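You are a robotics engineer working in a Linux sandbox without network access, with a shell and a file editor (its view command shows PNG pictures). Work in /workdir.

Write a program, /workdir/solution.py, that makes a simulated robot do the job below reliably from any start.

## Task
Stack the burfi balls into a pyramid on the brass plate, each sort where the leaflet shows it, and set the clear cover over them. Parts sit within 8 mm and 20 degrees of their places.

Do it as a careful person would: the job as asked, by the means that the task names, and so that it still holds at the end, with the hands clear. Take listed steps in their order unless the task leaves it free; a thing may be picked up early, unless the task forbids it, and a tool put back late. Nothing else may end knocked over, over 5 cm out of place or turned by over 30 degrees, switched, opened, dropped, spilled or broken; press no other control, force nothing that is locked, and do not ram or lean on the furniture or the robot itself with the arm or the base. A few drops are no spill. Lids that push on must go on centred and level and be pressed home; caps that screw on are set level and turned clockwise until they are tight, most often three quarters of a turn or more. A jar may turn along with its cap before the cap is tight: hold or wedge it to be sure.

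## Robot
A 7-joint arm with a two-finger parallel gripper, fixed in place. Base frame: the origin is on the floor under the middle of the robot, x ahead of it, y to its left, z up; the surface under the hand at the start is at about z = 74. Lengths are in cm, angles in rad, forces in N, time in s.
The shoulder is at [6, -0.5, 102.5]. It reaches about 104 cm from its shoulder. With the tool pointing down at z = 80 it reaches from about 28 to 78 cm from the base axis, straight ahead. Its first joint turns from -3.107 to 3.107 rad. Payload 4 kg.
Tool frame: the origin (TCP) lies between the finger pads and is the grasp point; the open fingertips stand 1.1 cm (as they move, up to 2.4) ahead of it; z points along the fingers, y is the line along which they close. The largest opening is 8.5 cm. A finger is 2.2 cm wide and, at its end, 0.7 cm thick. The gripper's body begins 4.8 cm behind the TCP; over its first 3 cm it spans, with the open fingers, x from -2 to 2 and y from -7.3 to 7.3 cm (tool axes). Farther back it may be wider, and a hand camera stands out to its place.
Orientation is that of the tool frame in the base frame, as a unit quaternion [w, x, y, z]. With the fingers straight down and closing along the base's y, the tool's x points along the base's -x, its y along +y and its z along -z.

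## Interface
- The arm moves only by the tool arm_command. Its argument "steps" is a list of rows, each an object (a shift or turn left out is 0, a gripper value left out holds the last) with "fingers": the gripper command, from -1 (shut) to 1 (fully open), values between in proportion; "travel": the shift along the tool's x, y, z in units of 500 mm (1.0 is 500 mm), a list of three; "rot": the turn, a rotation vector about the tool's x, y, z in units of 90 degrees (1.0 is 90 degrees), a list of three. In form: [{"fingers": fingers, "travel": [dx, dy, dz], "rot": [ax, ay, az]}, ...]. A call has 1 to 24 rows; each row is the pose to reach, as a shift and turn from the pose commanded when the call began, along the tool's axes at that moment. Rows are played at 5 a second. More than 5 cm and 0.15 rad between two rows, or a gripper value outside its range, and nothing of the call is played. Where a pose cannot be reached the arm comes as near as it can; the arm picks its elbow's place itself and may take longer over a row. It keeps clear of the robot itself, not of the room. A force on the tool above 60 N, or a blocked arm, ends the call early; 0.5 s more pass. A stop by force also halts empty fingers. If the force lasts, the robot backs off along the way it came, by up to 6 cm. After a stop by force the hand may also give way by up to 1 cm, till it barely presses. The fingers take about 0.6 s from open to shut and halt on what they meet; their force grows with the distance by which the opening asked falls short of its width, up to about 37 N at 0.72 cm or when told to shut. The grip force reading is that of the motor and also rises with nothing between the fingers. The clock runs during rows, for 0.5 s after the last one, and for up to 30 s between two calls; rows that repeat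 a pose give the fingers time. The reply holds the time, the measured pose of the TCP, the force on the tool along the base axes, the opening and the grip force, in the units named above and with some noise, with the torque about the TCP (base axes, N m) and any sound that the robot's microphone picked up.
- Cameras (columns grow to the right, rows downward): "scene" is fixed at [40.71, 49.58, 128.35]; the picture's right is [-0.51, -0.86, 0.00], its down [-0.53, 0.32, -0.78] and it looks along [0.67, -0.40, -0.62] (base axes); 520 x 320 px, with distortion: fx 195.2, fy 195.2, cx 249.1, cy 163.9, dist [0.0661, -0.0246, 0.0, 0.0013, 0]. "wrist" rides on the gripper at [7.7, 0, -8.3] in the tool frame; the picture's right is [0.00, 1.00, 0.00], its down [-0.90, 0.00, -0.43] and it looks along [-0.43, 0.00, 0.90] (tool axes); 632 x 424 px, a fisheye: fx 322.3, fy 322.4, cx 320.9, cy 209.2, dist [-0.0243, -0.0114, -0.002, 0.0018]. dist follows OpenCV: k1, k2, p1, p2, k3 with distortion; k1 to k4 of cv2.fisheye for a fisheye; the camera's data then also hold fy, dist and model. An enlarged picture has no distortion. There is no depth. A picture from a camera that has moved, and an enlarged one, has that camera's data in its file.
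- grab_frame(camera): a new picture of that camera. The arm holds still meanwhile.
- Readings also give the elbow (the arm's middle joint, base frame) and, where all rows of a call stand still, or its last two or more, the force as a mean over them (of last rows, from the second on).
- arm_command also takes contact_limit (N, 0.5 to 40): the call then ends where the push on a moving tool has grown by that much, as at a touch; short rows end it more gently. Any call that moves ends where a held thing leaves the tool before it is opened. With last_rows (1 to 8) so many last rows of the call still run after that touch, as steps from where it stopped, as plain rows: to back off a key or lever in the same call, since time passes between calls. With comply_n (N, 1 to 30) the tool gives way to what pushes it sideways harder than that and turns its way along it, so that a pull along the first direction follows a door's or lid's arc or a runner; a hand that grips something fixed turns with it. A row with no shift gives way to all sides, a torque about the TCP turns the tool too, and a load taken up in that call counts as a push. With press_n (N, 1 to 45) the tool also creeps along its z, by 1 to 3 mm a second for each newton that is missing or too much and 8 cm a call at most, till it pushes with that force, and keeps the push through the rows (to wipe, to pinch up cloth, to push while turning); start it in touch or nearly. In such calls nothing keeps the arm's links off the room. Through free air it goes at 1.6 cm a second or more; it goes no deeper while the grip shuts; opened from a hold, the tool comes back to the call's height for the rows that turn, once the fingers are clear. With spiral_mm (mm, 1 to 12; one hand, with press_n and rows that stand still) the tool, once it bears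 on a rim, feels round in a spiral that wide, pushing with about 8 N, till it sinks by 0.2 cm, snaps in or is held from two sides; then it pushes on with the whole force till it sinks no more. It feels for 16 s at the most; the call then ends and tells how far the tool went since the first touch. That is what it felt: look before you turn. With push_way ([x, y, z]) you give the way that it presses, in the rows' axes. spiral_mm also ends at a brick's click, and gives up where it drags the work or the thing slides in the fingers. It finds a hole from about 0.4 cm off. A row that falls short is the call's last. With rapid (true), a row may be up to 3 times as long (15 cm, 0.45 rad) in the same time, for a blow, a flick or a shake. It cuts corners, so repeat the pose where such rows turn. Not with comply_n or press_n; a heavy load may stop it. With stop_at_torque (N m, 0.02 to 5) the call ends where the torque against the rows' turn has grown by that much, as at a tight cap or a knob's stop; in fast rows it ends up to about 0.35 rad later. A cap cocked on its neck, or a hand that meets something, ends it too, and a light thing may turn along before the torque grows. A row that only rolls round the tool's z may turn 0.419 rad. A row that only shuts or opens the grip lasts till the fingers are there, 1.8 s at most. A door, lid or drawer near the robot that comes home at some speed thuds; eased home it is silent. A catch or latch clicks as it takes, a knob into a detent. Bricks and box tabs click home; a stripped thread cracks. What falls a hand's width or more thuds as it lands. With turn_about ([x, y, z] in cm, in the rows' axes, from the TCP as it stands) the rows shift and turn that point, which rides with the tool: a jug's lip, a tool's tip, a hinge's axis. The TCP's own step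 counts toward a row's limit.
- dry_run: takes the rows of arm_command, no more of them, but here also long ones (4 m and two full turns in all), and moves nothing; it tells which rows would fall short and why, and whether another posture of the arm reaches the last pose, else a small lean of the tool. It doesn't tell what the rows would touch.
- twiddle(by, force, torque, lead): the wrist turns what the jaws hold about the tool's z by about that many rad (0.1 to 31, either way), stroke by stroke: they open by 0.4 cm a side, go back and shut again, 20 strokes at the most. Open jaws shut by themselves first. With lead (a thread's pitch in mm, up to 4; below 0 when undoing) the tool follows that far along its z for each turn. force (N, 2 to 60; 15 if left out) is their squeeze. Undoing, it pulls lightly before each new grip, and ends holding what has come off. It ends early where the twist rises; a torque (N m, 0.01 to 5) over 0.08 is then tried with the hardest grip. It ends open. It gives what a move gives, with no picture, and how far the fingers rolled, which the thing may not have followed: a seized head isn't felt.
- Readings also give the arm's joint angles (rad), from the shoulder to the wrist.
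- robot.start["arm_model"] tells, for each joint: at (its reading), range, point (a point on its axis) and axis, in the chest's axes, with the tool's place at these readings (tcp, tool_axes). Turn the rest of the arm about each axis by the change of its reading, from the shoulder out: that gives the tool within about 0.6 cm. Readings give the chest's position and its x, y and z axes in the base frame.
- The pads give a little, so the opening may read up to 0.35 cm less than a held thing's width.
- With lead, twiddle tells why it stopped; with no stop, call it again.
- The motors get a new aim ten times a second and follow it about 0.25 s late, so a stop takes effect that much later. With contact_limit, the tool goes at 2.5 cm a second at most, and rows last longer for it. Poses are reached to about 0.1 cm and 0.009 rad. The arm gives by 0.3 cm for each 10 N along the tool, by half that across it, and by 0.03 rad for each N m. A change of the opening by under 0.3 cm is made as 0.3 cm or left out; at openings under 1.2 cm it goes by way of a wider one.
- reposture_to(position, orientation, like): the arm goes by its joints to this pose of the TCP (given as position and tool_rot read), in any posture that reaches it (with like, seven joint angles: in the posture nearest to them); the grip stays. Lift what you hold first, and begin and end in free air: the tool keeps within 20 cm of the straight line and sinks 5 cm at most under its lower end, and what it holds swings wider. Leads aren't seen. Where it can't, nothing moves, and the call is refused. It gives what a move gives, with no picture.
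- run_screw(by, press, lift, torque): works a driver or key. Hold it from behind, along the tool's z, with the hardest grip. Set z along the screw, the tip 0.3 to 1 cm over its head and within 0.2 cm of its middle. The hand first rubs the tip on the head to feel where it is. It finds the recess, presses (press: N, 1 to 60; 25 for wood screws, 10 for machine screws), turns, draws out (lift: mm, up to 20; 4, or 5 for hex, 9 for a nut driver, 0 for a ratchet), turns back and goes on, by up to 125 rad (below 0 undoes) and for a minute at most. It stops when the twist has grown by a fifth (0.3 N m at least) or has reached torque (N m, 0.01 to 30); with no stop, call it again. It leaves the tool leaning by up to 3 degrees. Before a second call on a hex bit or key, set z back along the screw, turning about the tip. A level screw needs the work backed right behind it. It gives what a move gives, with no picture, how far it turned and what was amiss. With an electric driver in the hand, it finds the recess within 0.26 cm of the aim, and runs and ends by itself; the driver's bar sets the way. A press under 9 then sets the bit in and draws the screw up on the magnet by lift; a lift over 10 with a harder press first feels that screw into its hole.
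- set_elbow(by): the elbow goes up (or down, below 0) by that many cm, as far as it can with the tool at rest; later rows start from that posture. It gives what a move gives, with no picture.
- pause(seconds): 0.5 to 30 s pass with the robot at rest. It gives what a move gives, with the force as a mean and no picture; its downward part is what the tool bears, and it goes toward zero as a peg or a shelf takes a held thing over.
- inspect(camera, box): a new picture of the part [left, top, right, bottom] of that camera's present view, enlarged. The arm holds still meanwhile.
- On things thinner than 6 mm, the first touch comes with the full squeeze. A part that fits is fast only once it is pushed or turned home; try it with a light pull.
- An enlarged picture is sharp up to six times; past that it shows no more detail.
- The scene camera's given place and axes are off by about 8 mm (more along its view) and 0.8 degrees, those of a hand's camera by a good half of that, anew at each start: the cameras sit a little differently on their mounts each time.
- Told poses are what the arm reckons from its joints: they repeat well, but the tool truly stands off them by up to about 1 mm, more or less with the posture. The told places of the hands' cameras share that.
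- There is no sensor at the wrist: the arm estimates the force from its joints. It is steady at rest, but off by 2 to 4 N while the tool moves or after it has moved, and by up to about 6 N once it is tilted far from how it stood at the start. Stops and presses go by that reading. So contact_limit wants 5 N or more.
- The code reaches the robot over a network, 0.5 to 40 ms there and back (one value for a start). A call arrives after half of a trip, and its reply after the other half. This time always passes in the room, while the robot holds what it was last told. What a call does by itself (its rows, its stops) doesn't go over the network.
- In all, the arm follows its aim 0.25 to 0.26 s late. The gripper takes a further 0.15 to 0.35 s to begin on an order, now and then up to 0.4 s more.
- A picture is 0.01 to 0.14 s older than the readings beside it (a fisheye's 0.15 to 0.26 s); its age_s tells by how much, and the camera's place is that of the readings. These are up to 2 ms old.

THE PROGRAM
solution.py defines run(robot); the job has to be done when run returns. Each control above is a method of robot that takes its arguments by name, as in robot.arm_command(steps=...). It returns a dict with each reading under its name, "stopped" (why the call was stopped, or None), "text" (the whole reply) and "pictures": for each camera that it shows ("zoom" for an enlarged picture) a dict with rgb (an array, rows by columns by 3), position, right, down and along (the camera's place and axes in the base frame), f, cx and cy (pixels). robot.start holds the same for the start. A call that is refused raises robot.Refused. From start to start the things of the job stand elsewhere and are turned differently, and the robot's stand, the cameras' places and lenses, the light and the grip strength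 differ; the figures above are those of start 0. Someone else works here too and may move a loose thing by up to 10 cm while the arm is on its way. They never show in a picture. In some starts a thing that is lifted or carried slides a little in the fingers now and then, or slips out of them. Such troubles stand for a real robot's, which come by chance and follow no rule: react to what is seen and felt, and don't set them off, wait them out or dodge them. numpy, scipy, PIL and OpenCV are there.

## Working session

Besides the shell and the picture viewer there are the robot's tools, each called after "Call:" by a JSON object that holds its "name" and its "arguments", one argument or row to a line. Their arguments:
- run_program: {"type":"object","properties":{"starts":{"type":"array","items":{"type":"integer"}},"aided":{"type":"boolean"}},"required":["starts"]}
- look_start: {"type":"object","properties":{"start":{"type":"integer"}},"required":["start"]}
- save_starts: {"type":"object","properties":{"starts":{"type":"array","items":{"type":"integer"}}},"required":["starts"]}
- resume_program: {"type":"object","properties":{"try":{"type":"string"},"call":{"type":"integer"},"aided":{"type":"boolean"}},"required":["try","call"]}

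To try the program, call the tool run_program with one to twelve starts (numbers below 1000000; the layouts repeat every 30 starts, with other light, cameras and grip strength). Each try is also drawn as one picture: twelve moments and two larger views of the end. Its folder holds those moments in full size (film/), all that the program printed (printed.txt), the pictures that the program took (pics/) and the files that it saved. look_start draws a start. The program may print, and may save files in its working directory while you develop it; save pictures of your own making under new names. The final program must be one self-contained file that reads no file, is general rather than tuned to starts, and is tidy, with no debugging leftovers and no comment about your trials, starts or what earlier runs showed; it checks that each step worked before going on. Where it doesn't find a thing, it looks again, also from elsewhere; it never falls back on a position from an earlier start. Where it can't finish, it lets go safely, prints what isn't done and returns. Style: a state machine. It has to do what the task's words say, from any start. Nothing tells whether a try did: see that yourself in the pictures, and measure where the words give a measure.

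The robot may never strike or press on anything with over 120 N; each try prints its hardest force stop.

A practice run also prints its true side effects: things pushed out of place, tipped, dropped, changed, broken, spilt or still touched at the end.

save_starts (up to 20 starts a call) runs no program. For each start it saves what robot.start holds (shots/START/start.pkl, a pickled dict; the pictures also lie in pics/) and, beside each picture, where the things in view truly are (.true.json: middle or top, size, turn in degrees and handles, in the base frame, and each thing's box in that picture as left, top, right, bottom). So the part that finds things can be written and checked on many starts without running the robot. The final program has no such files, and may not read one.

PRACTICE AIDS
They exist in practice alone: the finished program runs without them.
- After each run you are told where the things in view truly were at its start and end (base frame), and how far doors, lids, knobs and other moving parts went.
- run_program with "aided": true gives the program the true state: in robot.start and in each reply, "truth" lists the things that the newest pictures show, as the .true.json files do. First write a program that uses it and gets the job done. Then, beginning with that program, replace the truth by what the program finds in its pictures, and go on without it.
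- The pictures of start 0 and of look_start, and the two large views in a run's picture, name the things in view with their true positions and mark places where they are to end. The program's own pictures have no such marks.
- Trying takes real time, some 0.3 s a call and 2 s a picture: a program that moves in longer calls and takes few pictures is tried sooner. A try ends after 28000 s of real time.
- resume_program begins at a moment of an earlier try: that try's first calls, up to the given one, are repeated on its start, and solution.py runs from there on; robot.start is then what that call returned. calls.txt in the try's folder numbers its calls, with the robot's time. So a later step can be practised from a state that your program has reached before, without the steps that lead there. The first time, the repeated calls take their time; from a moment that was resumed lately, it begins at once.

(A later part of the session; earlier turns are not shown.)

```bash
cd /workdir; wc w/sol.py w/devtail.py; cat w/sol.py | sed -n 1,420p
```

```text
 1058  5423 46620 w/sol.py
   50   329  3196 w/devtail.py
 1108  5752 49816 total
"""Stacks the burfi balls into a pyramid on the brass plate and sets the clear cover over them.

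Things are found in the hand camera's pictures by fitting their known outlines to the edges
there. Lengths are in cm and angles in rad, in the base frame unless noted otherwise.
"""

from collections import namedtuple
from itertools import product

import cv2
import numpy as np
from scipy.ndimage import gaussian_filter1d, maximum_filter, uniform_filter1d
from scipy.optimize import least_squares
from scipy.spatial.transform import Rotation

UP = np.array([0.0, 0.0, 1.0])
TABLE = 74.0
BALL = 1.6  # radius
REST = TABLE + 2.0  # centre of a ball in a cup or on a tray
PITCH = 3.59  # from cup to cup
RISE = np.sqrt(4 * BALL**2 - PITCH**2 / 2)  # from layer to layer

# Circles of the things as (radius, height over the thing's underside).
CUP = (1.75, 1.4)
RIM = ((9.78, 1.6), (9.2, 1.6), (8.7, 1.15), (8.72, 0.4))
DOME = (8.55, 2.5)  # the sphere that follows the cover's flank
HOOP = (8.3, 0.5)
KNOB = ((1.17, 12.0), (1.13, 10.1))
PLATE_FLOOR = 0.4

# The leaflet's pyramid in the order of its steps: sort, place in cup pitches, layer.
Slot = namedtuple("Slot", "sort cell layer")
SLOTS = (
    [Slot("peanut", cell, 0) for cell in [(0, 0), (1, 0), (-1, 0), (0, 1), (0, -1)]]
    + [Slot("sesame", cell, 0) for cell in [(1, 1), (1, -1), (-1, 1), (-1, -1)]]
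    + [Slot("peanut", cell, 1) for cell in [(0.5, 0.5), (-0.5, -0.5), (0.5, -0.5), (-0.5, 0.5)]]
    + [Slot("coconut", (0, 0), 2)]
)
Ball = namedtuple("Ball", "sort place")


# ------------------------------------------------------------------------------- geometry


def norm(v):
    return np.linalg.norm(v, axis=-1)


def unit(v):
    return v / norm(v)[..., None]


def heading(angle):
    return np.array([np.cos(angle), np.sin(angle), 0.0])


def at_height(place, z):
    return np.array([place[0], place[1], z])


def grid(centre, span, step):
    """Places on a level square round the centre."""
    line = np.arange(-span, span + 1e-6, step)
    return centre + np.stack(np.broadcast_arrays(line[:, None], line, 0.0), -1)


def tip(gap):
    """How far the fingertips stand ahead of the TCP at this opening."""
    return np.sqrt(5.75**2 - (gap / 2 - 0.55) ** 2) - 3.3


class Plate(namedtuple("Plate", "base yaw")):
    """The plate: the middle of its underside and the turn of its rows of cups."""

    def under(self, slot):
        along, across = PITCH * np.array(slot.cell)
        return self.base + along * heading(self.yaw) + across * heading(self.yaw + np.pi / 2)

    def place(self, slot):
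        return at_height(self.under(slot), REST + RISE * slot.layer)


class Ring(namedtuple("Ring", "centre axes radius")):
    """A circle in space, or a batch of them; axes holds two unit vectors in its plane."""

    @classmethod
    def level(cls, base, shape):
        return cls(base + shape[1] * UP, np.eye(3)[:2], shape[0])

    @classmethod
    def outline(cls, eye, centre, radius=BALL):
        """Where a sphere's surface turns away from the eye."""
        sight = centre - eye
        share = (radius / norm(sight)) ** 2
        u = unit(np.cross(sight, [1.0, 0.0, 0.0]))
        axes = np.stack([u, np.cross(unit(sight), u)], -2)
        return cls(centre - sight * share[..., None], axes, radius * np.sqrt(1 - share))

    def points(self, count, offsets):
        """Points on count spokes, at these distances outside the circle."""
        angle = np.linspace(0, 2 * np.pi, count, endpoint=False)
        spokes = np.c_[np.cos(angle), np.sin(angle)] @ self.axes
        reach = np.add.outer(self.radius, offsets)[..., None, :, None]
        return self.centre[..., None, None, :] + spokes[..., None, :] * reach

    def miss(self, eye, rays):
        """How far outside the circle these rays pass."""
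        normal = np.cross(*self.axes)
        hits = eye + rays * ((self.centre - eye) @ normal / (rays @ normal))[:, None]
        return norm(hits - self.centre) - self.radius


# --------------------------------------------------------------------------------- seeing


class View:
    """A picture of the hand camera, with its colours relative to those of the table.

    The mount is the camera's place and rotation vector in the tool frame.
    """

    GAMMA = 0.7
    CONTRAST = np.array([[0.33, 0.33, 0.33], [2.0, -2.0, 0.0], [0.0, 1.0, -1.0]], np.float32).T

    def __init__(self, picture, tcp, tool, gap, mount, table_colour):
        self.lens, self.tcp, self.tool = picture, tcp, tool
        self.remount(mount)
        rgb = cv2.GaussianBlur(picture["rgb"].astype(np.float32), (0, 0), 0.8)
        tones = (rgb / table_colour) ** self.GAMMA
        self.image = np.dstack([tones, self._unhidden(rgb.shape, gap)]).astype(np.float32)

    def remount(self, mount):
        self.eye = self.tcp + self.tool @ mount[:3]
        self.axes = self.tool @ Rotation.from_rotvec(mount[3:]).as_matrix()

    def _unhidden(self, shape, gap):
        """The pixels that show neither the hand nor the lens's black border."""
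        rays = self.rays(np.dstack(np.mgrid[: shape[0] : 2, : shape[1] : 2][::-1]) + 0.5)
        hidden = rays @ self.axes[:, 2] < np.cos(1.0)
        eye, rays = (self.eye - self.tcp) @ self.tool, rays @ self.tool
        for x in (1.3, 0.0, -1.3):
            hits = eye + rays * (x - eye[0]) / np.minimum(rays[..., :1], -1e-3)
            out, back = abs(hits[..., 1]) - gap / 2, tip(gap) - hits[..., 2]
            width = np.interp(back, [0, 3, 3.5, 7], [1.1, 1.5, 2.8, 6])
            hidden |= (back > -0.25) & (out > -0.15) & (out < width) | (hits[..., 2] < -4.8)
        return cv2.resize(np.float32(~hidden), (shape[1], shape[0]))

    def _bend(self, angle):
        return np.polyval([*self.lens["dist"][::-1], 1], angle**2)

    def project(self, points):
        local = (points - self.eye) @ self.axes
        off = np.hypot(local[..., :1], local[..., 1:2]) + 1e-9
        angle = np.minimum(np.arctan2(off, local[..., 2:]), 1.3)
        flat = local[..., :2] * (angle * self._bend(angle) / off)
        return flat * [self.lens["f"], self.lens["fy"]] + [self.lens["cx"], self.lens["cy"]]

    def rays(self, pixels):
        flat = (pixels - [self.lens["cx"], self.lens["cy"]]) / [self.lens["f"], self.lens["fy"]]
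        angle = off = norm(flat)[..., None] + 1e-9
        for _ in range(4):
            angle = off / self._bend(angle)
        return np.concatenate([flat / off * np.sin(angle), np.cos(angle)], -1) @ self.axes.T

    def sample(self, points, blockers=()):
        """The colours at these points and whether they are seen; blockers are balls in front."""
        pixels = self.project(points).astype(np.float32).reshape(-1, 2)
        block = np.resize(pixels, (len(pixels) // 1024 + 1, 1024, 2))
        values = cv2.remap(self.image, block, None, cv2.INTER_LINEAR).reshape(-1, 4)
        values = values[: len(pixels)].reshape(points.shape[:-1] + (4,))
        seen = values[..., 3] > 0.99
        for centre in blockers:
            seen &= norm(np.cross(unit(points - self.eye), centre - self.eye)) > BALL + 0.1
        return values[..., :3], seen

    def support(self, ring, count=24, step=0.2):
        """From 0 to 1: how much of an edge runs along the ring."""
        colour, seen = self.sample(ring.points(count, [-step, step]))
        seen = seen.all(-1)
        jump = (colour[..., 1, :] - colour[..., 0, :]) @ self.CONTRAST * seen[..., None]
        jump = norm(uniform_filter1d(jump, 3, axis=-2, mode="wrap"))
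        return (jump / (jump + 0.15) * seen).sum(-1) / np.maximum(seen.sum(-1), 0.6 * count)

    def trace(self, ring, reach, blockers=()):
        """The pixel of the sharpest edge near the ring on each spoke that can be seen."""
        points = ring.points(int(48 + 12 * ring.radius), np.linspace(-reach, reach, 25))
        colour, seen = self.sample(points, blockers)
        seen = seen.all(1)
        colour = gaussian_filter1d(colour * seen[:, None, None], 1.5, axis=0, mode="wrap")
        slope = norm(np.gradient(colour[seen] @ self.CONTRAST, axis=1))
        weight = (slope / (slope.max(1, keepdims=True) + 1e-9)) ** 16 + 1e-9
        peak = slope.argmax(1)[:, None]
        weight *= abs(np.arange(25) - peak) < 3
        return self.project((points[seen] * weight[..., None]).sum(1) / weight.sum(1)[:, None])


def fit(views, rings_of, start, leeway, reaches, blockers=()):
    """Adjusts parameters until rings_of(view, parameters) lie on edges of the pictures.

    Each parameter is expected within about its leeway of the start.
    """
    start = best = np.array(start, float)
    for reach in reaches:
        edges = [[view.trace(ring, reach, blockers) for ring in rings_of(view, best)] for view in views]

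        def misses(x):
            miss = np.concatenate(
                [
                    ring.miss(view.eye, view.rays(pixels))
                    for view, traces in zip(views, edges)
                    for ring, pixels in zip(rings_of(view, x), traces)
                ]
            )
            return np.r_[miss / np.hypot(miss, reach / 3), (x - start) / leeway]

        best = least_squares(misses, best, x_scale=leeway, max_nfev=12, ftol=1e-4).x
    return best


def agreement(view, ring, reach=0.4, blockers=()):
    """The share of the ring that lies on an edge; 0 if too little of it can be seen."""
    miss = ring.miss(view.eye, view.rays(view.trace(ring, reach, blockers)))
    return np.mean(abs(miss) < 0.3 * reach) if len(miss) >= 16 else 0.0


def best_places(places, score, count):
    """The places of the highest peaks of a score on a grid."""
    peaks = (score == maximum_filter(score, 9)) & (score > 0)
    return places[peaks][np.argsort(-score[peaks])[:count]]


Tint = namedtuple("Tint", "light red yellow mottle darkest")


def tint(view, ring, blockers=()):
    """The colour inside a ring against the table's, on a log scale; NaN where it is hidden."""
    inward = ring.radius * (np.sqrt(np.linspace(0.03, 0.6, 8)) - 1)
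    colour, seen = view.sample(ring.points(24, inward), blockers)
    if seen.mean() < 0.3:
        return Tint(*[np.nan] * 5)
    red, green, blue = np.log(colour[seen].T + 0.02) / View.GAMMA
    light = np.median(green)
    return Tint(light, np.median(red) - light, light - np.median(blue), np.std(red - green), np.percentile(red, 10))


# ------------------------------------------------------------------------------ the plate

RIM_SEEN = 0.42  # share of the rim's circles that has to lie on edges


def rim_rings(base):
    return [Ring.level(base, shape) for shape in RIM]


def cup_rings(plate):
    return [Ring.level(plate.under(slot), CUP) for slot in SLOTS if slot.layer == 0]


def rim_seen(view, plate):
    return np.mean([agreement(view, ring, 0.2) for ring in rim_rings(plate.base)])


def seek_plate(view, near, span):
    """The rough pose of what looks most like the plate within span of the given one."""
    places = grid(near.base, span, 0.4)
    rim = sum(view.support(ring, 48) for ring in rim_rings(places)[::3])
    places = grid(places.reshape(-1, 3)[rim.argmax()], 0.75, 0.15)
    yaws = near.yaw + np.radians(np.arange(-45, 45, 3))
    cups = np.array([sum(map(view.support, cup_rings(Plate(places, yaw)))) for yaw in yaws])
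    turn, row, column = np.unravel_index(cups.argmax(), cups.shape)
    return Plate(places[row, column], yaws[turn])


def fit_plate(view, plate):
    def rings(_, x):
        return rim_rings(at_height(x, TABLE)) + cup_rings(Plate(at_height(x, TABLE), x[2]))

    x = fit([view], rings, [*plate.base[:2], plate.yaw], (1, 1, 0.2), (0.4, 0.25, 0.2))
    return Plate(at_height(x, TABLE), x[2])


def track_plate(view, plate):
    """The plate, where it was or wherever it has been moved to; None if it isn't seen."""
    x = fit([view], lambda _, x: rim_rings(at_height(x, TABLE)), plate.base[:2], (1, 1), (0.25, 0.2))
    same = Plate(at_height(x, TABLE), plate.yaw)
    if norm(same.base - plate.base) < 0.25 and rim_seen(view, same) > RIM_SEEN:
        return same
    moved = fit_plate(view, seek_plate(view, plate, 14))
    return moved if rim_seen(view, moved) > RIM_SEEN else None


def calibrate(views, plate, told):
    """The plate's pose and the camera's mount that make views of the empty plate agree."""

    def cups(view, x):
        view.remount(x[3:])
        return cup_rings(Plate(at_height(x, TABLE), x[2]))

    def cups_and_rim(view, x):
        return cups(view, x) + rim_rings(at_height(x, TABLE))

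    leeway = np.r_[2, 2, 0.3, [0.5] * 3, [0.005] * 3]
    x = fit(views, cups, np.r_[plate.base[:2], plate.yaw, told], leeway, (1, 0.8, 0.6, 0.4))
    x = fit(views, cups_and_rim, np.r_[x[:6], told[3:]], leeway / 2, (0.3, 0.2))
    for view in views:
        view.remount(x[3:])
    return Plate(at_height(x, TABLE), x[2]), x[3:]


# ------------------------------------------------------------------------------ the balls

LEVEL = (1, 1, 0.01)  # leeway of a place whose height is known
FREE = (1, 1, 1)


def sort_at(view, place, blockers=()):
    """The sort of ball whose colour fills the outline at this place, or None."""
    t = tint(view, Ring.outline(view.eye, place), blockers)
    if t.light < -0.7 and -0.25 < t.red < 0.08 and t.yellow < 0.05 and t.mottle < 0.15:
        return "sesame"
    if t.light > -0.4 and -0.3 < t.red < -0.08 and t.yellow < -0.15 and t.mottle < 0.06:
        return "coconut"
    if t.darkest > -1.0 and 0.03 < t.red < 0.3 and 0.03 < t.yellow < 0.28 and 0.02 < t.mottle < 0.11:
        return "peanut"
    return None


def ball_seen(view, place, blockers=()):
    return agreement(view, Ring.outline(view.eye, place), 0.4, blockers)


def fit_ball(views, start, leeway, blockers=()):
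    return fit(views, lambda view, x: [Ring.outline(view.eye, x)], start, leeway, (0.3, 0.2), blockers)


def seek_ball(view, near, span):
    """The place at the height of near whose outline fits the picture best."""
    places = grid(near, span, 0.1).reshape(-1, 3)
    score = view.support(Ring.outline(view.eye, places), 36, 0.12)
    return fit_ball([view], places[score.argmax()], LEVEL)


def along_sight(view, place, heights):
    """The places at these heights that the view can't tell from the given one."""
    share = (heights - view.eye[2]) / (place[2] - view.eye[2])
    return view.eye + np.multiply.outer(share, place - view.eye)


def find_balls(views, heights):
    """The balls near these heights that at least two views show, the clearest first."""
    sightings = []
    for view, height in product(views, heights):
        places = grid(at_height(view.eye, height), 1.2 * (view.eye[2] - height), 0.3)
        score = view.support(Ring.outline(view.eye, places))
        for place in best_places(places, score * (score > 0.4), 50):
            if sort_at(view, place):
                place = fit_ball([view], place, LEVEL)
                sightings.append((ball_seen(view, place), view, place))
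    found = []
    for share, view, place in sorted(sightings, key=lambda sighting: -sighting[0]):
        sort, sight = sort_at(view, place), unit(place - view.eye)
        known = any(norm(np.cross(sight, ball.place - view.eye)) < BALL for _, ball in found)
        if share < 0.5 or known or not sort:
            continue
        places = along_sight(view, place, np.arange(REST - 1, heights[-1] + 1.5, 0.1))
        steep = [v for v in views if unit(v.eye - place)[2] > 0.55]
        score = sum(v.support(Ring.outline(v.eye, places), 36, 0.15) for v in steep)
        place = places[np.argmax(score)]
        witnesses = [v for v in steep if sort_at(v, place) == sort]
        if len(witnesses) > 1:
            place = fit_ball(witnesses, place, FREE)
            share = sorted(ball_seen(v, place) for v in witnesses)[-2]
            if share > 0.55 and REST - 0.8 < place[2] < heights[-1] + 1.2:
                found.append((share, Ball(sort, place)))
    return [ball for _, ball in sorted(found, key=lambda entry: -entry[0])]


def supports(slot):
    """The slots whose balls bear this one's."""
    return [s for s in SLOTS if s.layer == slot.layer - 1 and norm(np.subtract(s.cell, slot.cell)) < 1]


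def slot_filled(view, slot, place, blockers):
    """Whether the view shows the slot's sort of ball seated at its place."""
    seated = fit_ball([view], place, LEVEL, blockers)
    stands_out = slot.layer == 0 or view.support(Ring.outline(view.eye, seated)) > 0.46
    return norm(seated - place) < 0.45 and stands_out and sort_at(view, place, blockers) == slot.sort


def read_stack(views, plate, stacked):
    """The slots that are rightly filled, of those that the stacked balls could bear."""
    filled = set()
    for slot in reversed(SLOTS):
        if any(slot in supports(upper) for upper in filled):
            filled.add(slot)
        elif stacked.issuperset(supports(slot)):
            place = plate.place(slot)
            blockers = [plate.place(upper) for upper in filled if upper.layer > slot.layer]
            witnesses = [view for view in views if view.sample(place, blockers)[1]]
            votes = [slot_filled(view, slot, place, blockers) for view in witnesses]
            if np.mean(votes or [slot in stacked]) >= 0.5:
                filled.add(slot)
    return filled


def measure_hold(view, hold):
    """Where the held ball is in the tool frame, after any slide along the fingers."""
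    holds = hold + np.outer(np.arange(-0.2, 0.8, 0.05), UP)
    score = view.support(Ring.outline(view.eye, view.tcp + holds @ view.tool.T), 36, 0.12)

    def rings(view, x):
        return [Ring.outline(view.eye, view.tcp + view.tool @ x)]

    return fit([view], rings, holds[score.argmax()], (0.01, 0.01, 1), (0.25, 0.2))


# ------------------------------------------------------------------------------ the cover


def knob_rings(base):
```

```bash
cd /workdir; sed -n 421,1200p w/sol.py
```

```text
    return [Ring.level(base, shape) for shape in KNOB]


def dome_seen(view, base):
    return view.support(Ring.outline(view.eye, base + DOME[1] * UP, DOME[0]), 36, 0.3)


def locate_cover(views, near, span):
    """The middle of the cover's underside, told by its knob; None if that isn't within span."""
    heights = np.arange(-0.3, span + 0.5, 0.25) if len(views) > 1 else [0.0]
    places = (grid(near, span, 0.15)[..., None, :] + np.outer(heights, UP)).reshape(-1, 3)
    score = sum(view.support(ring, 24, 0.12) for view in views for ring in knob_rings(places))
    leeway = FREE if len(views) > 1 else LEVEL
    base = fit(views, lambda _, x: knob_rings(x), places[score.argmax()], leeway, (0.25, 0.15))
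    top = knob_rings(base)[0]
    brass = all(tint(view, top).yellow > 0.2 for view in views)
    outlined = all(view.support(top) > 0.45 and dome_seen(view, base) > 0.35 for view in views)
    return base if brass and outlined else None


def find_cover(views, plate):
    """The middle of the cover's underside, wherever it stands beside the plate; or None."""
    sightings = []
    for view in views:
        places = grid(at_height(view.eye, TABLE), view.eye[2] - TABLE, 0.4)
        colour, seen = view.sample(places + KNOB[0][1] * UP)
        places = places[seen & (colour[..., 1] > 1.18 * colour[..., 2]) & (norm(places - plate.base) > 15)]
        if len(places):
            score = dome_seen(view, places) * view.support(knob_rings(places)[0], 12, 0.25)
            base = locate_cover([view], places[score.argmax()], 0.6)
            if base is not None and dome_seen(view, base) > 0.45:
                sightings.append((dome_seen(view, base), base))
    return max(sightings, key=lambda sighting: sighting[0])[1] if sightings else None


# -------------------------------------------------------------------------------- the arm

OPEN = 8.5
TURNS = np.radians(np.arange(-15, 166, 3))  # of the camera's side away from the arm's bearing
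TRAVEL = TABLE + 17  # height of the TCP at which the empty hand clears the cover's knob


class Setback(Exception):
    """A step did not work out."""


class Pose(namedtuple("Pose", "place yaw lean")):
    """The TCP with the fingers down and the camera toward yaw, then leaned by a level vector."""

    @property
    def axes(self):
        upright = np.array([heading(self.yaw), heading(self.yaw - np.pi / 2), -UP]).T
        return Rotation.from_rotvec(np.cross(self.lean, UP)).as_matrix() @ upright

    def shifted(self, by):
        return self._replace(place=self.place + by)

    def raised_to(self, z):
        return self._replace(place=at_height(self.place, z))

    def backed(self, by):
        return self.shifted(-by * self.axes[:, 2])


class Arm:
    """Moves the hand and takes pictures with its camera."""

    HAND_LENGTH = 31.0
    WRIST_REACH = 72.0

    def __init__(self, robot):
        self.robot, self.reading = robot, robot.start
        self.gap, self.yaw = OPEN, np.pi
        first_joint = robot.start["arm_model"]["point"][0]
        self.shoulder = robot.start["chest position"] + at_height(first_joint, 0.0)
        picture, pose = robot.start["pictures"]["wrist"], self.pose
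        camera = pose.axes.T @ np.array([picture["right"], picture["down"], picture["along"]]).T
        offset = (picture["position"] - pose.place) @ pose.axes
        self.told_mount = self.mount = np.r_[offset, Rotation.from_matrix(camera).as_rotvec()]
        self.table_colour = None

    @property
    def pose(self):
        axes = Rotation.from_quat(np.roll(self.reading["tool_rot"], -1)).as_matrix()
        lean = at_height(axes[:, 2], 0.0) / np.sinc(np.arccos(min(1.0, -axes[2, 2])) / np.pi)
        side = Rotation.from_rotvec(np.cross(UP, lean)).apply(axes[:, 0])
        turn = (np.arctan2(side[1], side[0]) - self.yaw + np.pi) % (2 * np.pi) - np.pi
        return Pose(np.array(self.reading["position"], float), self.yaw + turn, lean)

    @property
    def width(self):
        return self.reading["grip_width"]

    def bearing(self, place):
        return np.arctan2(place[1] - self.shoulder[1], place[0] - self.shoulder[0])

    def facing(self, place, turn, headroom=0.0):
        """The pose at this place, leaned outward just enough to reach it and rise from it."""
        way, leans = place + headroom * UP - self.shoulder, np.linspace(0, 0.9, 91)
        out = norm(way[:2]) - self.HAND_LENGTH * np.sin(leans)
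        reached = np.hypot(out, way[2] + self.HAND_LENGTH * np.cos(leans)) < self.WRIST_REACH
        lean = leans[reached.argmax()] if reached.any() else leans[-1]
        return Pose(place, self.bearing(place) + turn, lean * heading(self.bearing(place)))

    def unfold(self, pose):
        """Takes the posture in which the last joint's angle is the hand's turn."""
        bearing = self.bearing(pose.place)
        self.reading = self.robot.reposture_to(
            position=pose.place.tolist(),
            orientation=np.roll(Rotation.from_matrix(pose.axes).as_quat(), 1).tolist(),
            like=[bearing, 0.3, 0.0, 1.5, 0.0, 1.3, pose.yaw - bearing],
        )
        self.yaw = pose.yaw

    def _play(self, goals, speed, rest, **options):
        """Goes through the goals in straight legs that start and end gently."""
        corners = [np.r_[pose.place, pose.yaw, pose.lean] for pose in (self.pose, *goals)]
        path = []
        for start, end in zip(corners, corners[1:]):
            leg = end - start
            rows = max(norm(leg[:3]) / (speed / 5), (abs(leg[3]) + norm(leg[4:])) / 0.125, 0.1)
            pace = np.ones(int(np.ceil(rows)))
            pace = np.r_[0.4, pace, 0.4] if rows > 1.5 else pace
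            path += [start + leg * share for share in np.cumsum(pace) / pace.sum()]
        path = [Pose(x[:3], x[3], x[4:]) for x in path + path[-1:] * rest]
        origin = self.pose
        for first in range(0, len(path), 24):
            poses, axes = path[first : first + 24], origin.axes
            steps = [
                {
                    "fingers": 2 * self.gap / OPEN - 1,
                    "travel": ((pose.place - origin.place) @ axes / 50).tolist(),
                    "rot": (Rotation.from_matrix(axes.T @ pose.axes).as_rotvec() / (np.pi / 2)).tolist(),
                }
                for pose in poses
            ]
            self.reading = self.robot.arm_command(steps=steps, **options)
            origin, self.yaw = poses[-1], poses[-1].yaw
            if self.reading["stopped"]:
                break

    def move(self, *goals, gap=None, speed=18.0, rest=2):
        self.gap = self.gap if gap is None else gap
        self._play(goals, speed, rest)
        if self.reading["stopped"]:
            raise Setback(self.reading["stopped"])
        if norm(self.pose.place - goals[-1].place) > 1.5:
            raise Setback("a pose is out of reach")

    def travel(self, goal, gap=None, height=TRAVEL, speed=18.0):
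        """Goes to the goal, crossing over at no less than this height."""
        ends = [self.pose, goal]
        corners = [pose.raised_to(height) for pose in ends if pose.place[2] < height - 0.5]
        self.move(*corners, goal, gap=gap, speed=speed)

    def feel(self, goal):
        """Creeps toward the goal until it touches something; returns the way that is left."""
        self._play([goal], 2.5, 2, contact_limit=6)
        return norm(self.pose.place - goal.place)

    def grip(self, gap):
        self.gap = gap
        self.reading = self.robot.arm_command(steps=[{"fingers": 2 * gap / OPEN - 1}] * 3)

    def look(self):
        picture = self.robot.grab_frame(camera="wrist")["pictures"]["wrist"]
        if self.table_colour is None:
            rows, columns = np.array(picture["rgb"].shape[:2]) // 6
            middle = picture["rgb"][: 4 * rows, columns:-columns]
            self.table_colour = np.median(middle.reshape(-1, 3), axis=0)
        pose = self.pose
        return View(picture, pose.place, pose.axes, self.width, self.mount, self.table_colour)

    def look_from(self, pose):
        self.travel(pose, OPEN)
        return self.look()


# ------------------------------------------------------------------------ room for the hand

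APPROACH, SQUEEZE, RELEASE = 4.3, 2.6, 3.9  # openings of the fingers for a ball
DEPTH = 0.65  # of a held ball's centre behind the fingertips
Grasp = namedtuple("Grasp", "cost pose hold")


def box(xs, ys, zs):
    """Points of the tool frame, on both fingers' sides."""
    points = np.array(list(product(xs, ys, zs)))
    return np.vstack([points, points * [1, -1, 1]])


def fingertips(*gaps):
    across = [gap / 2 + depth for gap in gaps for depth in (0, 0.25, 0.5, 0.75)]
    return box(np.linspace(-1.1, 1.1, 9), across, tip(2 * BALL) - np.array([0, 0.3, 0.6, 1, 1.5]))


HAND = np.vstack(
    [
        box([-1.3, 1.3], [2, 3.2], [2.3, 1, 0]),
        box([-2, 2], [2, 3.5, 5], [-1.5, -3]),
        box([-2, 0, 2], np.arange(0, 7.4, 1.2), [-4.8]),
        box(np.arange(3, 10.6, 1.5), [0, 1.5, 3], [-6.5]),
    ]
)


class Scene:
    """What is known of the things on the table."""

    def __init__(self):
        self.plate = None
        self.stacked = set()
        self.loose = []
        self.cover = None

    def on_plate(self, place):
        return norm((place - self.plate.base)[..., :2]) < RIM[0][0]

    def balls_round(self, place):
        places = [ball.place for ball in self.loose] + [self.plate.place(slot) for slot in self.stacked]
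        return [other for other in places if 1.5 < norm(other - place) < 7]

    def height_under(self, points, balls, floor):
        """The height of the plate, its cups and these balls under the points."""
        way = points - self.plate.base
        out = norm(way[:, :2])
        rows = np.maximum(*(abs(way @ heading(self.plate.yaw + turn)) for turn in (0, np.pi / 2)))
        height = np.select(
            [rows < PITCH + CUP[0] + 0.2, out < RIM[2][0] - 0.2, out < RIM[0][0] + 0.2],
            [TABLE + CUP[1], TABLE + PLATE_FLOOR, TABLE + RIM[0][1]],
            floor,
        )
        for ball in balls:
            cap = (BALL + 0.05) ** 2 - norm((points - ball)[:, :2]) ** 2
            height = np.where(cap > 0, np.maximum(height, ball[2] + np.sqrt(abs(cap))), height)
        return height

    def depth_in_cover(self, points):
        """How far the points reach into the room that is kept clear round the cover."""
        if self.cover is None:
            return 0.0
        dome = norm(points - self.cover - DOME[1] * UP) - DOME[0]
        knob = norm(points - self.cover - KNOB[0][1] * UP) - KNOB[0][0]
        return max(0.0, 1.0 - min(dome.min(), knob.min()))

    def best_grasp(self, upright, hold, tips, dislike):
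        """The turn of the hand with most room round a ball at upright.place.

        The hand is lifted as far as the fingertips need; dislike(yaw) adds to the cost.
        """
        place, options = upright.place, []
        balls = self.balls_round(place)
        beside = [ball for ball in balls if ball[2] > place[2] - 1]
        for turn in TURNS:
            pose = upright._replace(yaw=upright.yaw + turn)
            axes = pose.axes
            pose = pose.shifted(-axes @ hold)
            points = pose.place + tips @ axes.T
            lift = max(0.0, 0.1 + np.max(self.height_under(points, balls, place[2] - 0.9) - points[:, 2]))
            side = min([norm((points - ball)[:, :2]).min() - BALL for ball in beside], default=1.0)
            crowding = 2 * max(0.0, 0.45 - side) + 3 * self.depth_in_cover(pose.place + HAND @ axes.T)
            options.append(Grasp(lift + crowding + dislike(pose.yaw), pose.shifted(lift * UP), hold))
        return min(options, key=lambda grasp: grasp.cost)


# -------------------------------------------------------------------------------- the job

KNOB_WIDTH = (2.0, 2.7)
BALL_WIDTH = (2.85, 3.5)
COVER_LIFT = 9.5  # carries the cover's hoop over the top ball
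MAX_SETBACKS = 8  # in a row, without a step gained
SURVEYS = [(50, 26, 1.5), (44, 32, 2.6), (52, 30, 0.6)]  # radius, height and turn of an arc of looks

Load = namedtuple("Load", "widths taken_at")


class Job:
    """The state machine: each state is a method that returns the next one."""

    def __init__(self, robot):
        self.robot, self.arm, self.scene = robot, Arm(robot), Scene()
        self.calibrated = self.covered = False
        self.surveys = self.setbacks = self.most_stacked = 0
        self.ball = self.slot = self.parking = self.hold = self.grasp = self.load = None
        self.vacated, self.failures = [], []

    def run(self):
        state = self.unfold
        while state:
            try:
                state = state()
            except (Setback, self.robot.Refused) as setback:
                print(f"{state.__name__}: {setback}")
                self.setbacks += 1
                state = self.recover if self.setbacks < MAX_SETBACKS else self.give_up

    # Looking round

    def arc(self):
        """Poses that overlook the table, from the middle outward; other ones each time."""
        radius, height, turn = SURVEYS[self.surveys % len(SURVEYS)]
        places = [self.arm.shoulder + radius * heading(bearing) for bearing in np.linspace(-0.7, 0.9, 7)]
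        return [self.arm.facing(at_height(place, TABLE + height), turn) for place in places]

    def over_plate(self, turn, height=17.0, ahead=3.0):
        """A pose from which the camera looks down on the plate."""
        base = self.scene.plate.base
        place = base - ahead * heading(self.arm.bearing(base) + turn)
        return self.arm.facing(at_height(place, TABLE + height), turn)

    def follow_plate(self, view):
        """Updates the plate's pose; returns how far it has been moved."""
        before, self.scene.plate = self.scene.plate, track_plate(view, self.scene.plate)
        if self.scene.plate is None:
            self.scene.plate = before
            raise Setback("the plate isn't where it was")
        return norm(self.scene.plate.base - before.base)

    def unfold(self):
        self.arm.unfold(self.arc()[3].raised_to(self.arm.pose.place[2] + 1))
        return self.find_plate

    def find_plate(self):
        yaw = self.scene.plate.yaw if self.scene.plate else 0.0
        for pose in sorted(self.arc(), key=lambda pose: abs(self.arm.bearing(pose.place) - 0.1)):
            view = self.arm.look_from(pose)
            plate = seek_plate(view, Plate(at_height(pose.place, TABLE), yaw), 26)
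            if self.calibrated:
                plate = fit_plate(view, plate)
                found = rim_seen(view, plate) > RIM_SEEN
            else:
                found = sum(tint(view, cup).red > 0.35 for cup in cup_rings(plate)) > 6
            if found:
                self.scene.plate = plate
                return self.review if self.calibrated else self.calibrate
        self.surveys += 1
        raise Setback("no plate in sight")

    def calibrate(self):
        """Looks at the empty plate from several sides to learn how the camera really sits."""
        stations = [(1.5, 24, -5), (2.8, 20, 5), (2.8, 11, 0), (1.3, 11, 0), (-0.2, 11, 0)]
        views = [self.arm.look()]
        for station in stations:
            self.arm.move(self.over_plate(*station))
            views.append(self.arm.look())
        plate, mount = calibrate(views[1:], seek_plate(views[1], self.scene.plate, 4), self.arm.told_mount)
        if min(rim_seen(view, plate) for view in views[1:]) < RIM_SEEN:
            raise Setback("the views of the plate don't agree")
        self.scene.plate, self.arm.mount, self.calibrated = plate, mount, True
        return self.survey

    def survey(self):
        """Finds the balls beside the plate, and the cover."""
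        scene = self.scene
        views = [self.arm.look_from(pose) for pose in self.arc()]
        self.surveys += 1
        found = [ball for ball in find_balls(views, [REST]) if not scene.on_plate(ball.place)]
        scene.loose = found + [ball for ball in scene.loose if scene.on_plate(ball.place)]
        scene.cover = find_cover(views, scene.plate)
        return self.choose

    def review(self):
        """Reads the stack from three sides and finds the balls that lie astray on the plate."""
        scene, views = self.scene, []
        for turn in (2.8, 1.5, 0.2):
            views.append(self.arm.look_from(self.over_plate(turn, ahead=2.0)))
            if self.follow_plate(views[-1]) > 0.3:
                return self.review
        scene.stacked = read_stack(views, scene.plate, scene.stacked)
        seats = [scene.plate.place(slot) for slot in scene.stacked]
        scene.loose = [
            ball
            for ball in find_balls(views, [REST, REST + RISE])
            if scene.on_plate(ball.place) and all(norm(ball.place - seat) > 2.5 for seat in seats)
        ]
        return self.survey

    # Stacking

    def tries_at(self, place):
        """The hand's yaws with which a pick near this place has failed."""
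        return [pose.yaw for pose in self.failures if norm((pose.place - place)[:2]) < 2]

    def choose(self):
        """Picks the next ball; any that lie astray on the plate are cleared away first."""
        scene = self.scene
        self.slot = next((slot for slot in SLOTS if slot not in scene.stacked), None)
        strays = [ball for ball in scene.loose if scene.on_plate(ball.place)]
        if self.slot is None:
            return self.aim_cover
        if self.vacated and strays and [ball.sort for ball in strays] != [self.slot.sort]:
            self.ball, self.slot = max(strays, key=lambda ball: ball.place[2]), None
            self.parking = max(self.vacated, key=lambda spot: min(norm(b.place - spot) for b in scene.loose))
            return self.aim
        fitting = [ball for ball in strays or scene.loose if ball.sort == self.slot.sort]
        if not fitting:
            raise Setback(f"no {self.slot.sort} ball in sight")
        self.ball = min(fitting, key=lambda ball: len(self.tries_at(ball.place)))
        return self.aim

    def plan_pick(self, hold):
        """Keeps the camera's side toward the robot, away from the leaflet, unless that failed."""
        place = self.ball.place
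        tried = self.tries_at(place)

        def dislike(yaw):
            return 0.1 * abs(yaw - np.pi) + 0.3 * sum(np.exp(-(((yaw - old) / 0.5) ** 2)) for old in tried)

        return self.scene.best_grasp(self.arm.facing(place, 0.0, 9.0), hold, fingertips(APPROACH), dislike)

    def plan_release(self, hold):
        place = self.scene.plate.place(self.slot) if self.slot else self.parking
        upright = self.arm.facing(place + 0.15 * UP, 0.0, 9.0)
        easiest = upright.yaw + 2.1
        return self.scene.best_grasp(upright, hold, fingertips(2 * BALL, RELEASE), lambda yaw: 0.05 * abs(yaw - easiest))

    def aim(self):
        """Measures the chosen ball from two sides, the second being the way in."""
        arm, guess = self.arm, self.ball.place
        holds = [np.array([x, 0.0, tip(2 * BALL) - DEPTH]) for x in (0.0, -0.45, 0.45)]
        self.hold = min(holds, key=lambda h: 2 * self.plan_pick(h).cost + self.plan_release(h).cost + 0.6 * abs(h[0]))
        self.grasp = self.plan_pick(self.hold).pose
        self.failures.append(self.grasp)
        swing = -1.0 if self.grasp.yaw - arm.bearing(guess) > 1.3 else 1.0
        views = [arm.look_from(self.grasp.raised_to(TRAVEL)._replace(yaw=self.grasp.yaw + swing))]
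        arm.move(self.grasp.shifted(8 * UP), gap=APPROACH)
        views.append(arm.look())
        place = fit_ball(views, seek_ball(views[1], guess, 0.8), FREE)
        if min(ball_seen(view, place) for view in views) < 0.45 or sort_at(views[1], place) != self.ball.sort:
            raise Setback(f"the {self.ball.sort} ball isn't where it was")
        place = at_height(place, REST) if abs(place[2] - REST) < 0.25 else place
        self.scene.loose = [ball for ball in self.scene.loose if ball is not self.ball]
        self.ball = Ball(self.ball.sort, place)
        self.grasp = self.grasp.shifted(place - guess)
        return self.pick

    def pick(self):
        arm, place = self.arm, self.ball.place
        arm.move(self.grasp.shifted(3 * UP), speed=12.0, rest=0)
        if arm.feel(self.grasp) > 0.35:
            raise Setback("something is in the fingers' way")
        view = arm.look()
        now = seek_ball(view, place, 0.6)
        if ball_seen(view, now) < 0.45 or norm(now - place) > 0.4:
            raise Setback("the ball isn't between the fingers")
        self.hold = (now - view.tcp) @ view.tool * [1, 0, 1]
        self.load = Load(BALL_WIDTH, arm.pose)
        arm.grip(SQUEEZE)
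        self.check_load()
        self.failures.pop()
        if not self.scene.on_plate(place):
            self.vacated.append(place)
        return self.carry

    def holding(self):
        return self.load is not None and self.load.widths[0] < self.arm.width < self.load.widths[1]

    def check_load(self):
        if not self.holding():
            raise Setback("nothing is held")

    def carry_height(self, goal):
        """The TCP's height at which a held ball passes just over all on its way to the goal."""
        scene = self.scene
        balls = [ball.place for ball in scene.loose] + [scene.plate.place(slot) for slot in scene.stacked]
        height = max([REST] + [place[2] for place in balls]) + 2 * BALL + tip(2 * BALL) + 1.0
        way = np.linspace(at_height(self.arm.pose.place, height), at_height(goal.place, height), 30)
        clear = scene.depth_in_cover((way[:, None] + HAND @ goal.axes.T).reshape(-1, 3)) == 0
        return max(height, goal.place[2] + 3) if clear else TRAVEL + 1

    def follow_load(self):
        """Looks how the ball sits in the fingers and where the plate is; returns the plate's shift."""
        self.check_load()
        view = self.arm.look()
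        hold = measure_hold(view, self.hold)
        if hold[2] > self.hold[2] + 0.15:
            self.hold = hold
        return self.follow_plate(view) if self.slot else 0.0

    def carry(self):
        goal = self.plan_release(self.hold).pose
        height = self.carry_height(goal)
        self.arm.travel(goal.raised_to(height), height=height, speed=12.0)
        return self.carry if self.follow_load() > 0.5 else self.set_down

    def set_down(self):
        """Lowers the ball by feel, with a last look just over its seat, and lets it go."""
        arm = self.arm
        goal = self.plan_release(self.hold).pose
        if abs(goal.yaw - arm.pose.yaw) > 0.02:
            arm.move(goal.raised_to(arm.pose.place[2]), rest=0)
        if arm.feel(goal.shifted(1.3 * UP)) > 0.4:
            raise Setback("the ball's seat is blocked")
        hold, seat = self.hold, self.scene.plate.base
        if self.follow_load() > 0.5:
            return self.carry
        goal = goal.shifted(goal.axes @ (hold - self.hold) + self.scene.plate.base - seat)
        if arm.feel(goal) > 0.6:
            raise Setback("the ball's seat is blocked")
        self.check_load()
        arm.grip(RELEASE)
        self.load = None
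        arm.move(arm.pose.shifted(3 * UP), speed=6.0, rest=0)
        if self.slot is None:
            self.scene.loose.append(Ball(self.ball.sort, self.parking))
            return self.choose
        self.scene.stacked.add(self.slot)
        return self.check_stack

    def check_stack(self):
        scene = self.scene
        view = self.arm.look_from(self.over_plate(self.arm.pose.yaw - self.arm.bearing(scene.plate.base)))
        self.follow_plate(view)
        if read_stack([view], scene.plate, scene.stacked) != scene.stacked:
            raise Setback("the stack doesn't look as it should")
        if len(scene.stacked) > self.most_stacked:
            self.most_stacked, self.setbacks = len(scene.stacked), 0
        return self.choose

    # Covering

    def knob_grasp(self, base):
        """The pose that takes the knob high up, with the lower fingertip corner off the dome."""
        pose = self.arm.facing(base + (KNOB[0][1] - 0.7) * UP, 0.0, 6.0)
        lean = norm(pose.lean)
        return pose.backed(tip(KNOB_WIDTH[1]) - (1.2 - 1.1 * np.sin(lean)) / np.cos(lean))

    def aim_cover(self):
        """Measures the knob from two sides, the second being the way in."""
        arm, scene = self.arm, self.scene
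        if scene.cover is None:
            raise Setback("no cover in sight")
        way = at_height(scene.cover - arm.shoulder, 0.0)
        lookout = arm.shoulder + unit(way) * min(norm(way), 62.0)
        views = [arm.look_from(arm.facing(at_height(lookout, TABLE + 24), 1.5))]
        base = find_cover(views, scene.plate) if not scene.on_plate(scene.cover) else scene.cover
        if base is not None:
            arm.move(self.knob_grasp(base).backed(7), gap=5.5)
            base = locate_cover(views + [arm.look()], base, 1.5)
        if base is None:
            raise Setback("the cover isn't where it was")
        scene.cover = at_height(base, TABLE) if abs(base[2] - TABLE) < 0.25 else base
        return self.pick_cover

    def pick_cover(self):
        arm, base = self.arm, self.scene.cover
        grasp = self.knob_grasp(base)
        arm.move(grasp.backed(4), speed=12.0, rest=0)
        if arm.feel(grasp) > 0.5:
            raise Setback("something is in the fingers' way")
        now = locate_cover([arm.look()], base, 0.9)
        if now is None or norm(now - base) > 0.5:
            raise Setback("the knob isn't between the fingers")
        self.hold = (base - arm.pose.place) @ arm.pose.axes * [1, 0, 1]
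        self.load = Load(KNOB_WIDTH, arm.pose)
        arm.grip(0.0)
        self.check_load()
        return self.carry_cover

    def cover_pose(self, base):
        """The pose that holds the cover upright with its underside at this place."""
        taken_at, bearing = self.load.taken_at, self.arm.bearing(base)
        swing = bearing - taken_at.yaw
        pose = Pose(base, bearing, Rotation.from_rotvec(swing * UP).apply(taken_at.lean))
        return pose.shifted(-pose.axes @ self.hold)

    def carry_cover(self):
        """Lifts the cover and brings it over the plate, keeping on the robot's side of the leaflet."""
        arm, start, end = self.arm, self.scene.cover, self.scene.plate.base
        corners = [start, end]
        if not self.scene.on_plate(start):
            corners.insert(1, np.array([min(start[0], end[0]) - 3, start[1], TABLE]))
        arm.move(*[self.cover_pose(at_height(corner, TABLE + COVER_LIFT)) for corner in corners], speed=10.0)
        self.check_load()
        self.scene.cover = end
        return self.carry_cover if self.follow_plate(arm.look()) > 0.5 else self.seat_cover

    def seat_cover(self):
        arm = self.arm
        goal = self.cover_pose(self.scene.plate.base + (PLATE_FLOOR - 0.1) * UP)
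        arm.move(goal.raised_to(arm.pose.place[2]), rest=0)
        if arm.feel(goal) > 2.0:
            raise Setback("the cover doesn't go down over the stack")
        arm.grip(5.5)
        self.load = None
        arm.move(arm.pose.backed(7), speed=8.0, rest=0)
        return self.check_cover

    def check_cover(self):
        scene = self.scene
        views = [self.arm.look_from(self.over_plate(turn, 24.0, 0.0)) for turn in (0.2, 1.4, 2.6)]
        self.follow_plate(views[-1])
        seat = scene.plate.base + PLATE_FLOOR * UP
        scene.cover = locate_cover(views, seat, 2.5)
        if scene.cover is None:
            raise Setback("the cover isn't on the plate")
        self.covered = norm(scene.cover - seat) < 0.5
        if self.covered:
            return self.finish
        self.setbacks += 1
        return self.aim_cover if self.setbacks < MAX_SETBACKS else self.give_up

    # Setbacks and endings

    def free_hand(self):
        """Puts back what is held, lets go and rises clear."""
        arm = self.arm
        if self.holding():
            home = self.load.taken_at
            height = home.place[2] + COVER_LIFT + 1
            arm.travel(home.raised_to(height), height=height, speed=10.0)
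            arm.feel(home)
        self.load = None
        arm.grip(max(arm.gap, RELEASE))
        arm.move(arm.pose.raised_to(max(arm.pose.place[2], TRAVEL + 3)), speed=10.0)

    def recover(self):
        self.free_hand()
        self.robot.pause(seconds=2)
        return self.find_plate

    def give_up(self):
        try:
            self.free_hand()
        except (Setback, self.robot.Refused) as setback:
            print(f"give_up: {setback}")
        return self.finish

    def finish(self):
        missing = [slot.sort for slot in SLOTS if slot not in self.scene.stacked]
        if missing:
            print("Not done: balls still to be stacked:", ", ".join(missing))
        print("Done: the pyramid stands under its cover." if self.covered else "Not done: the cover isn't set.")
        return None


def run(robot):
    Job(robot).run()
```

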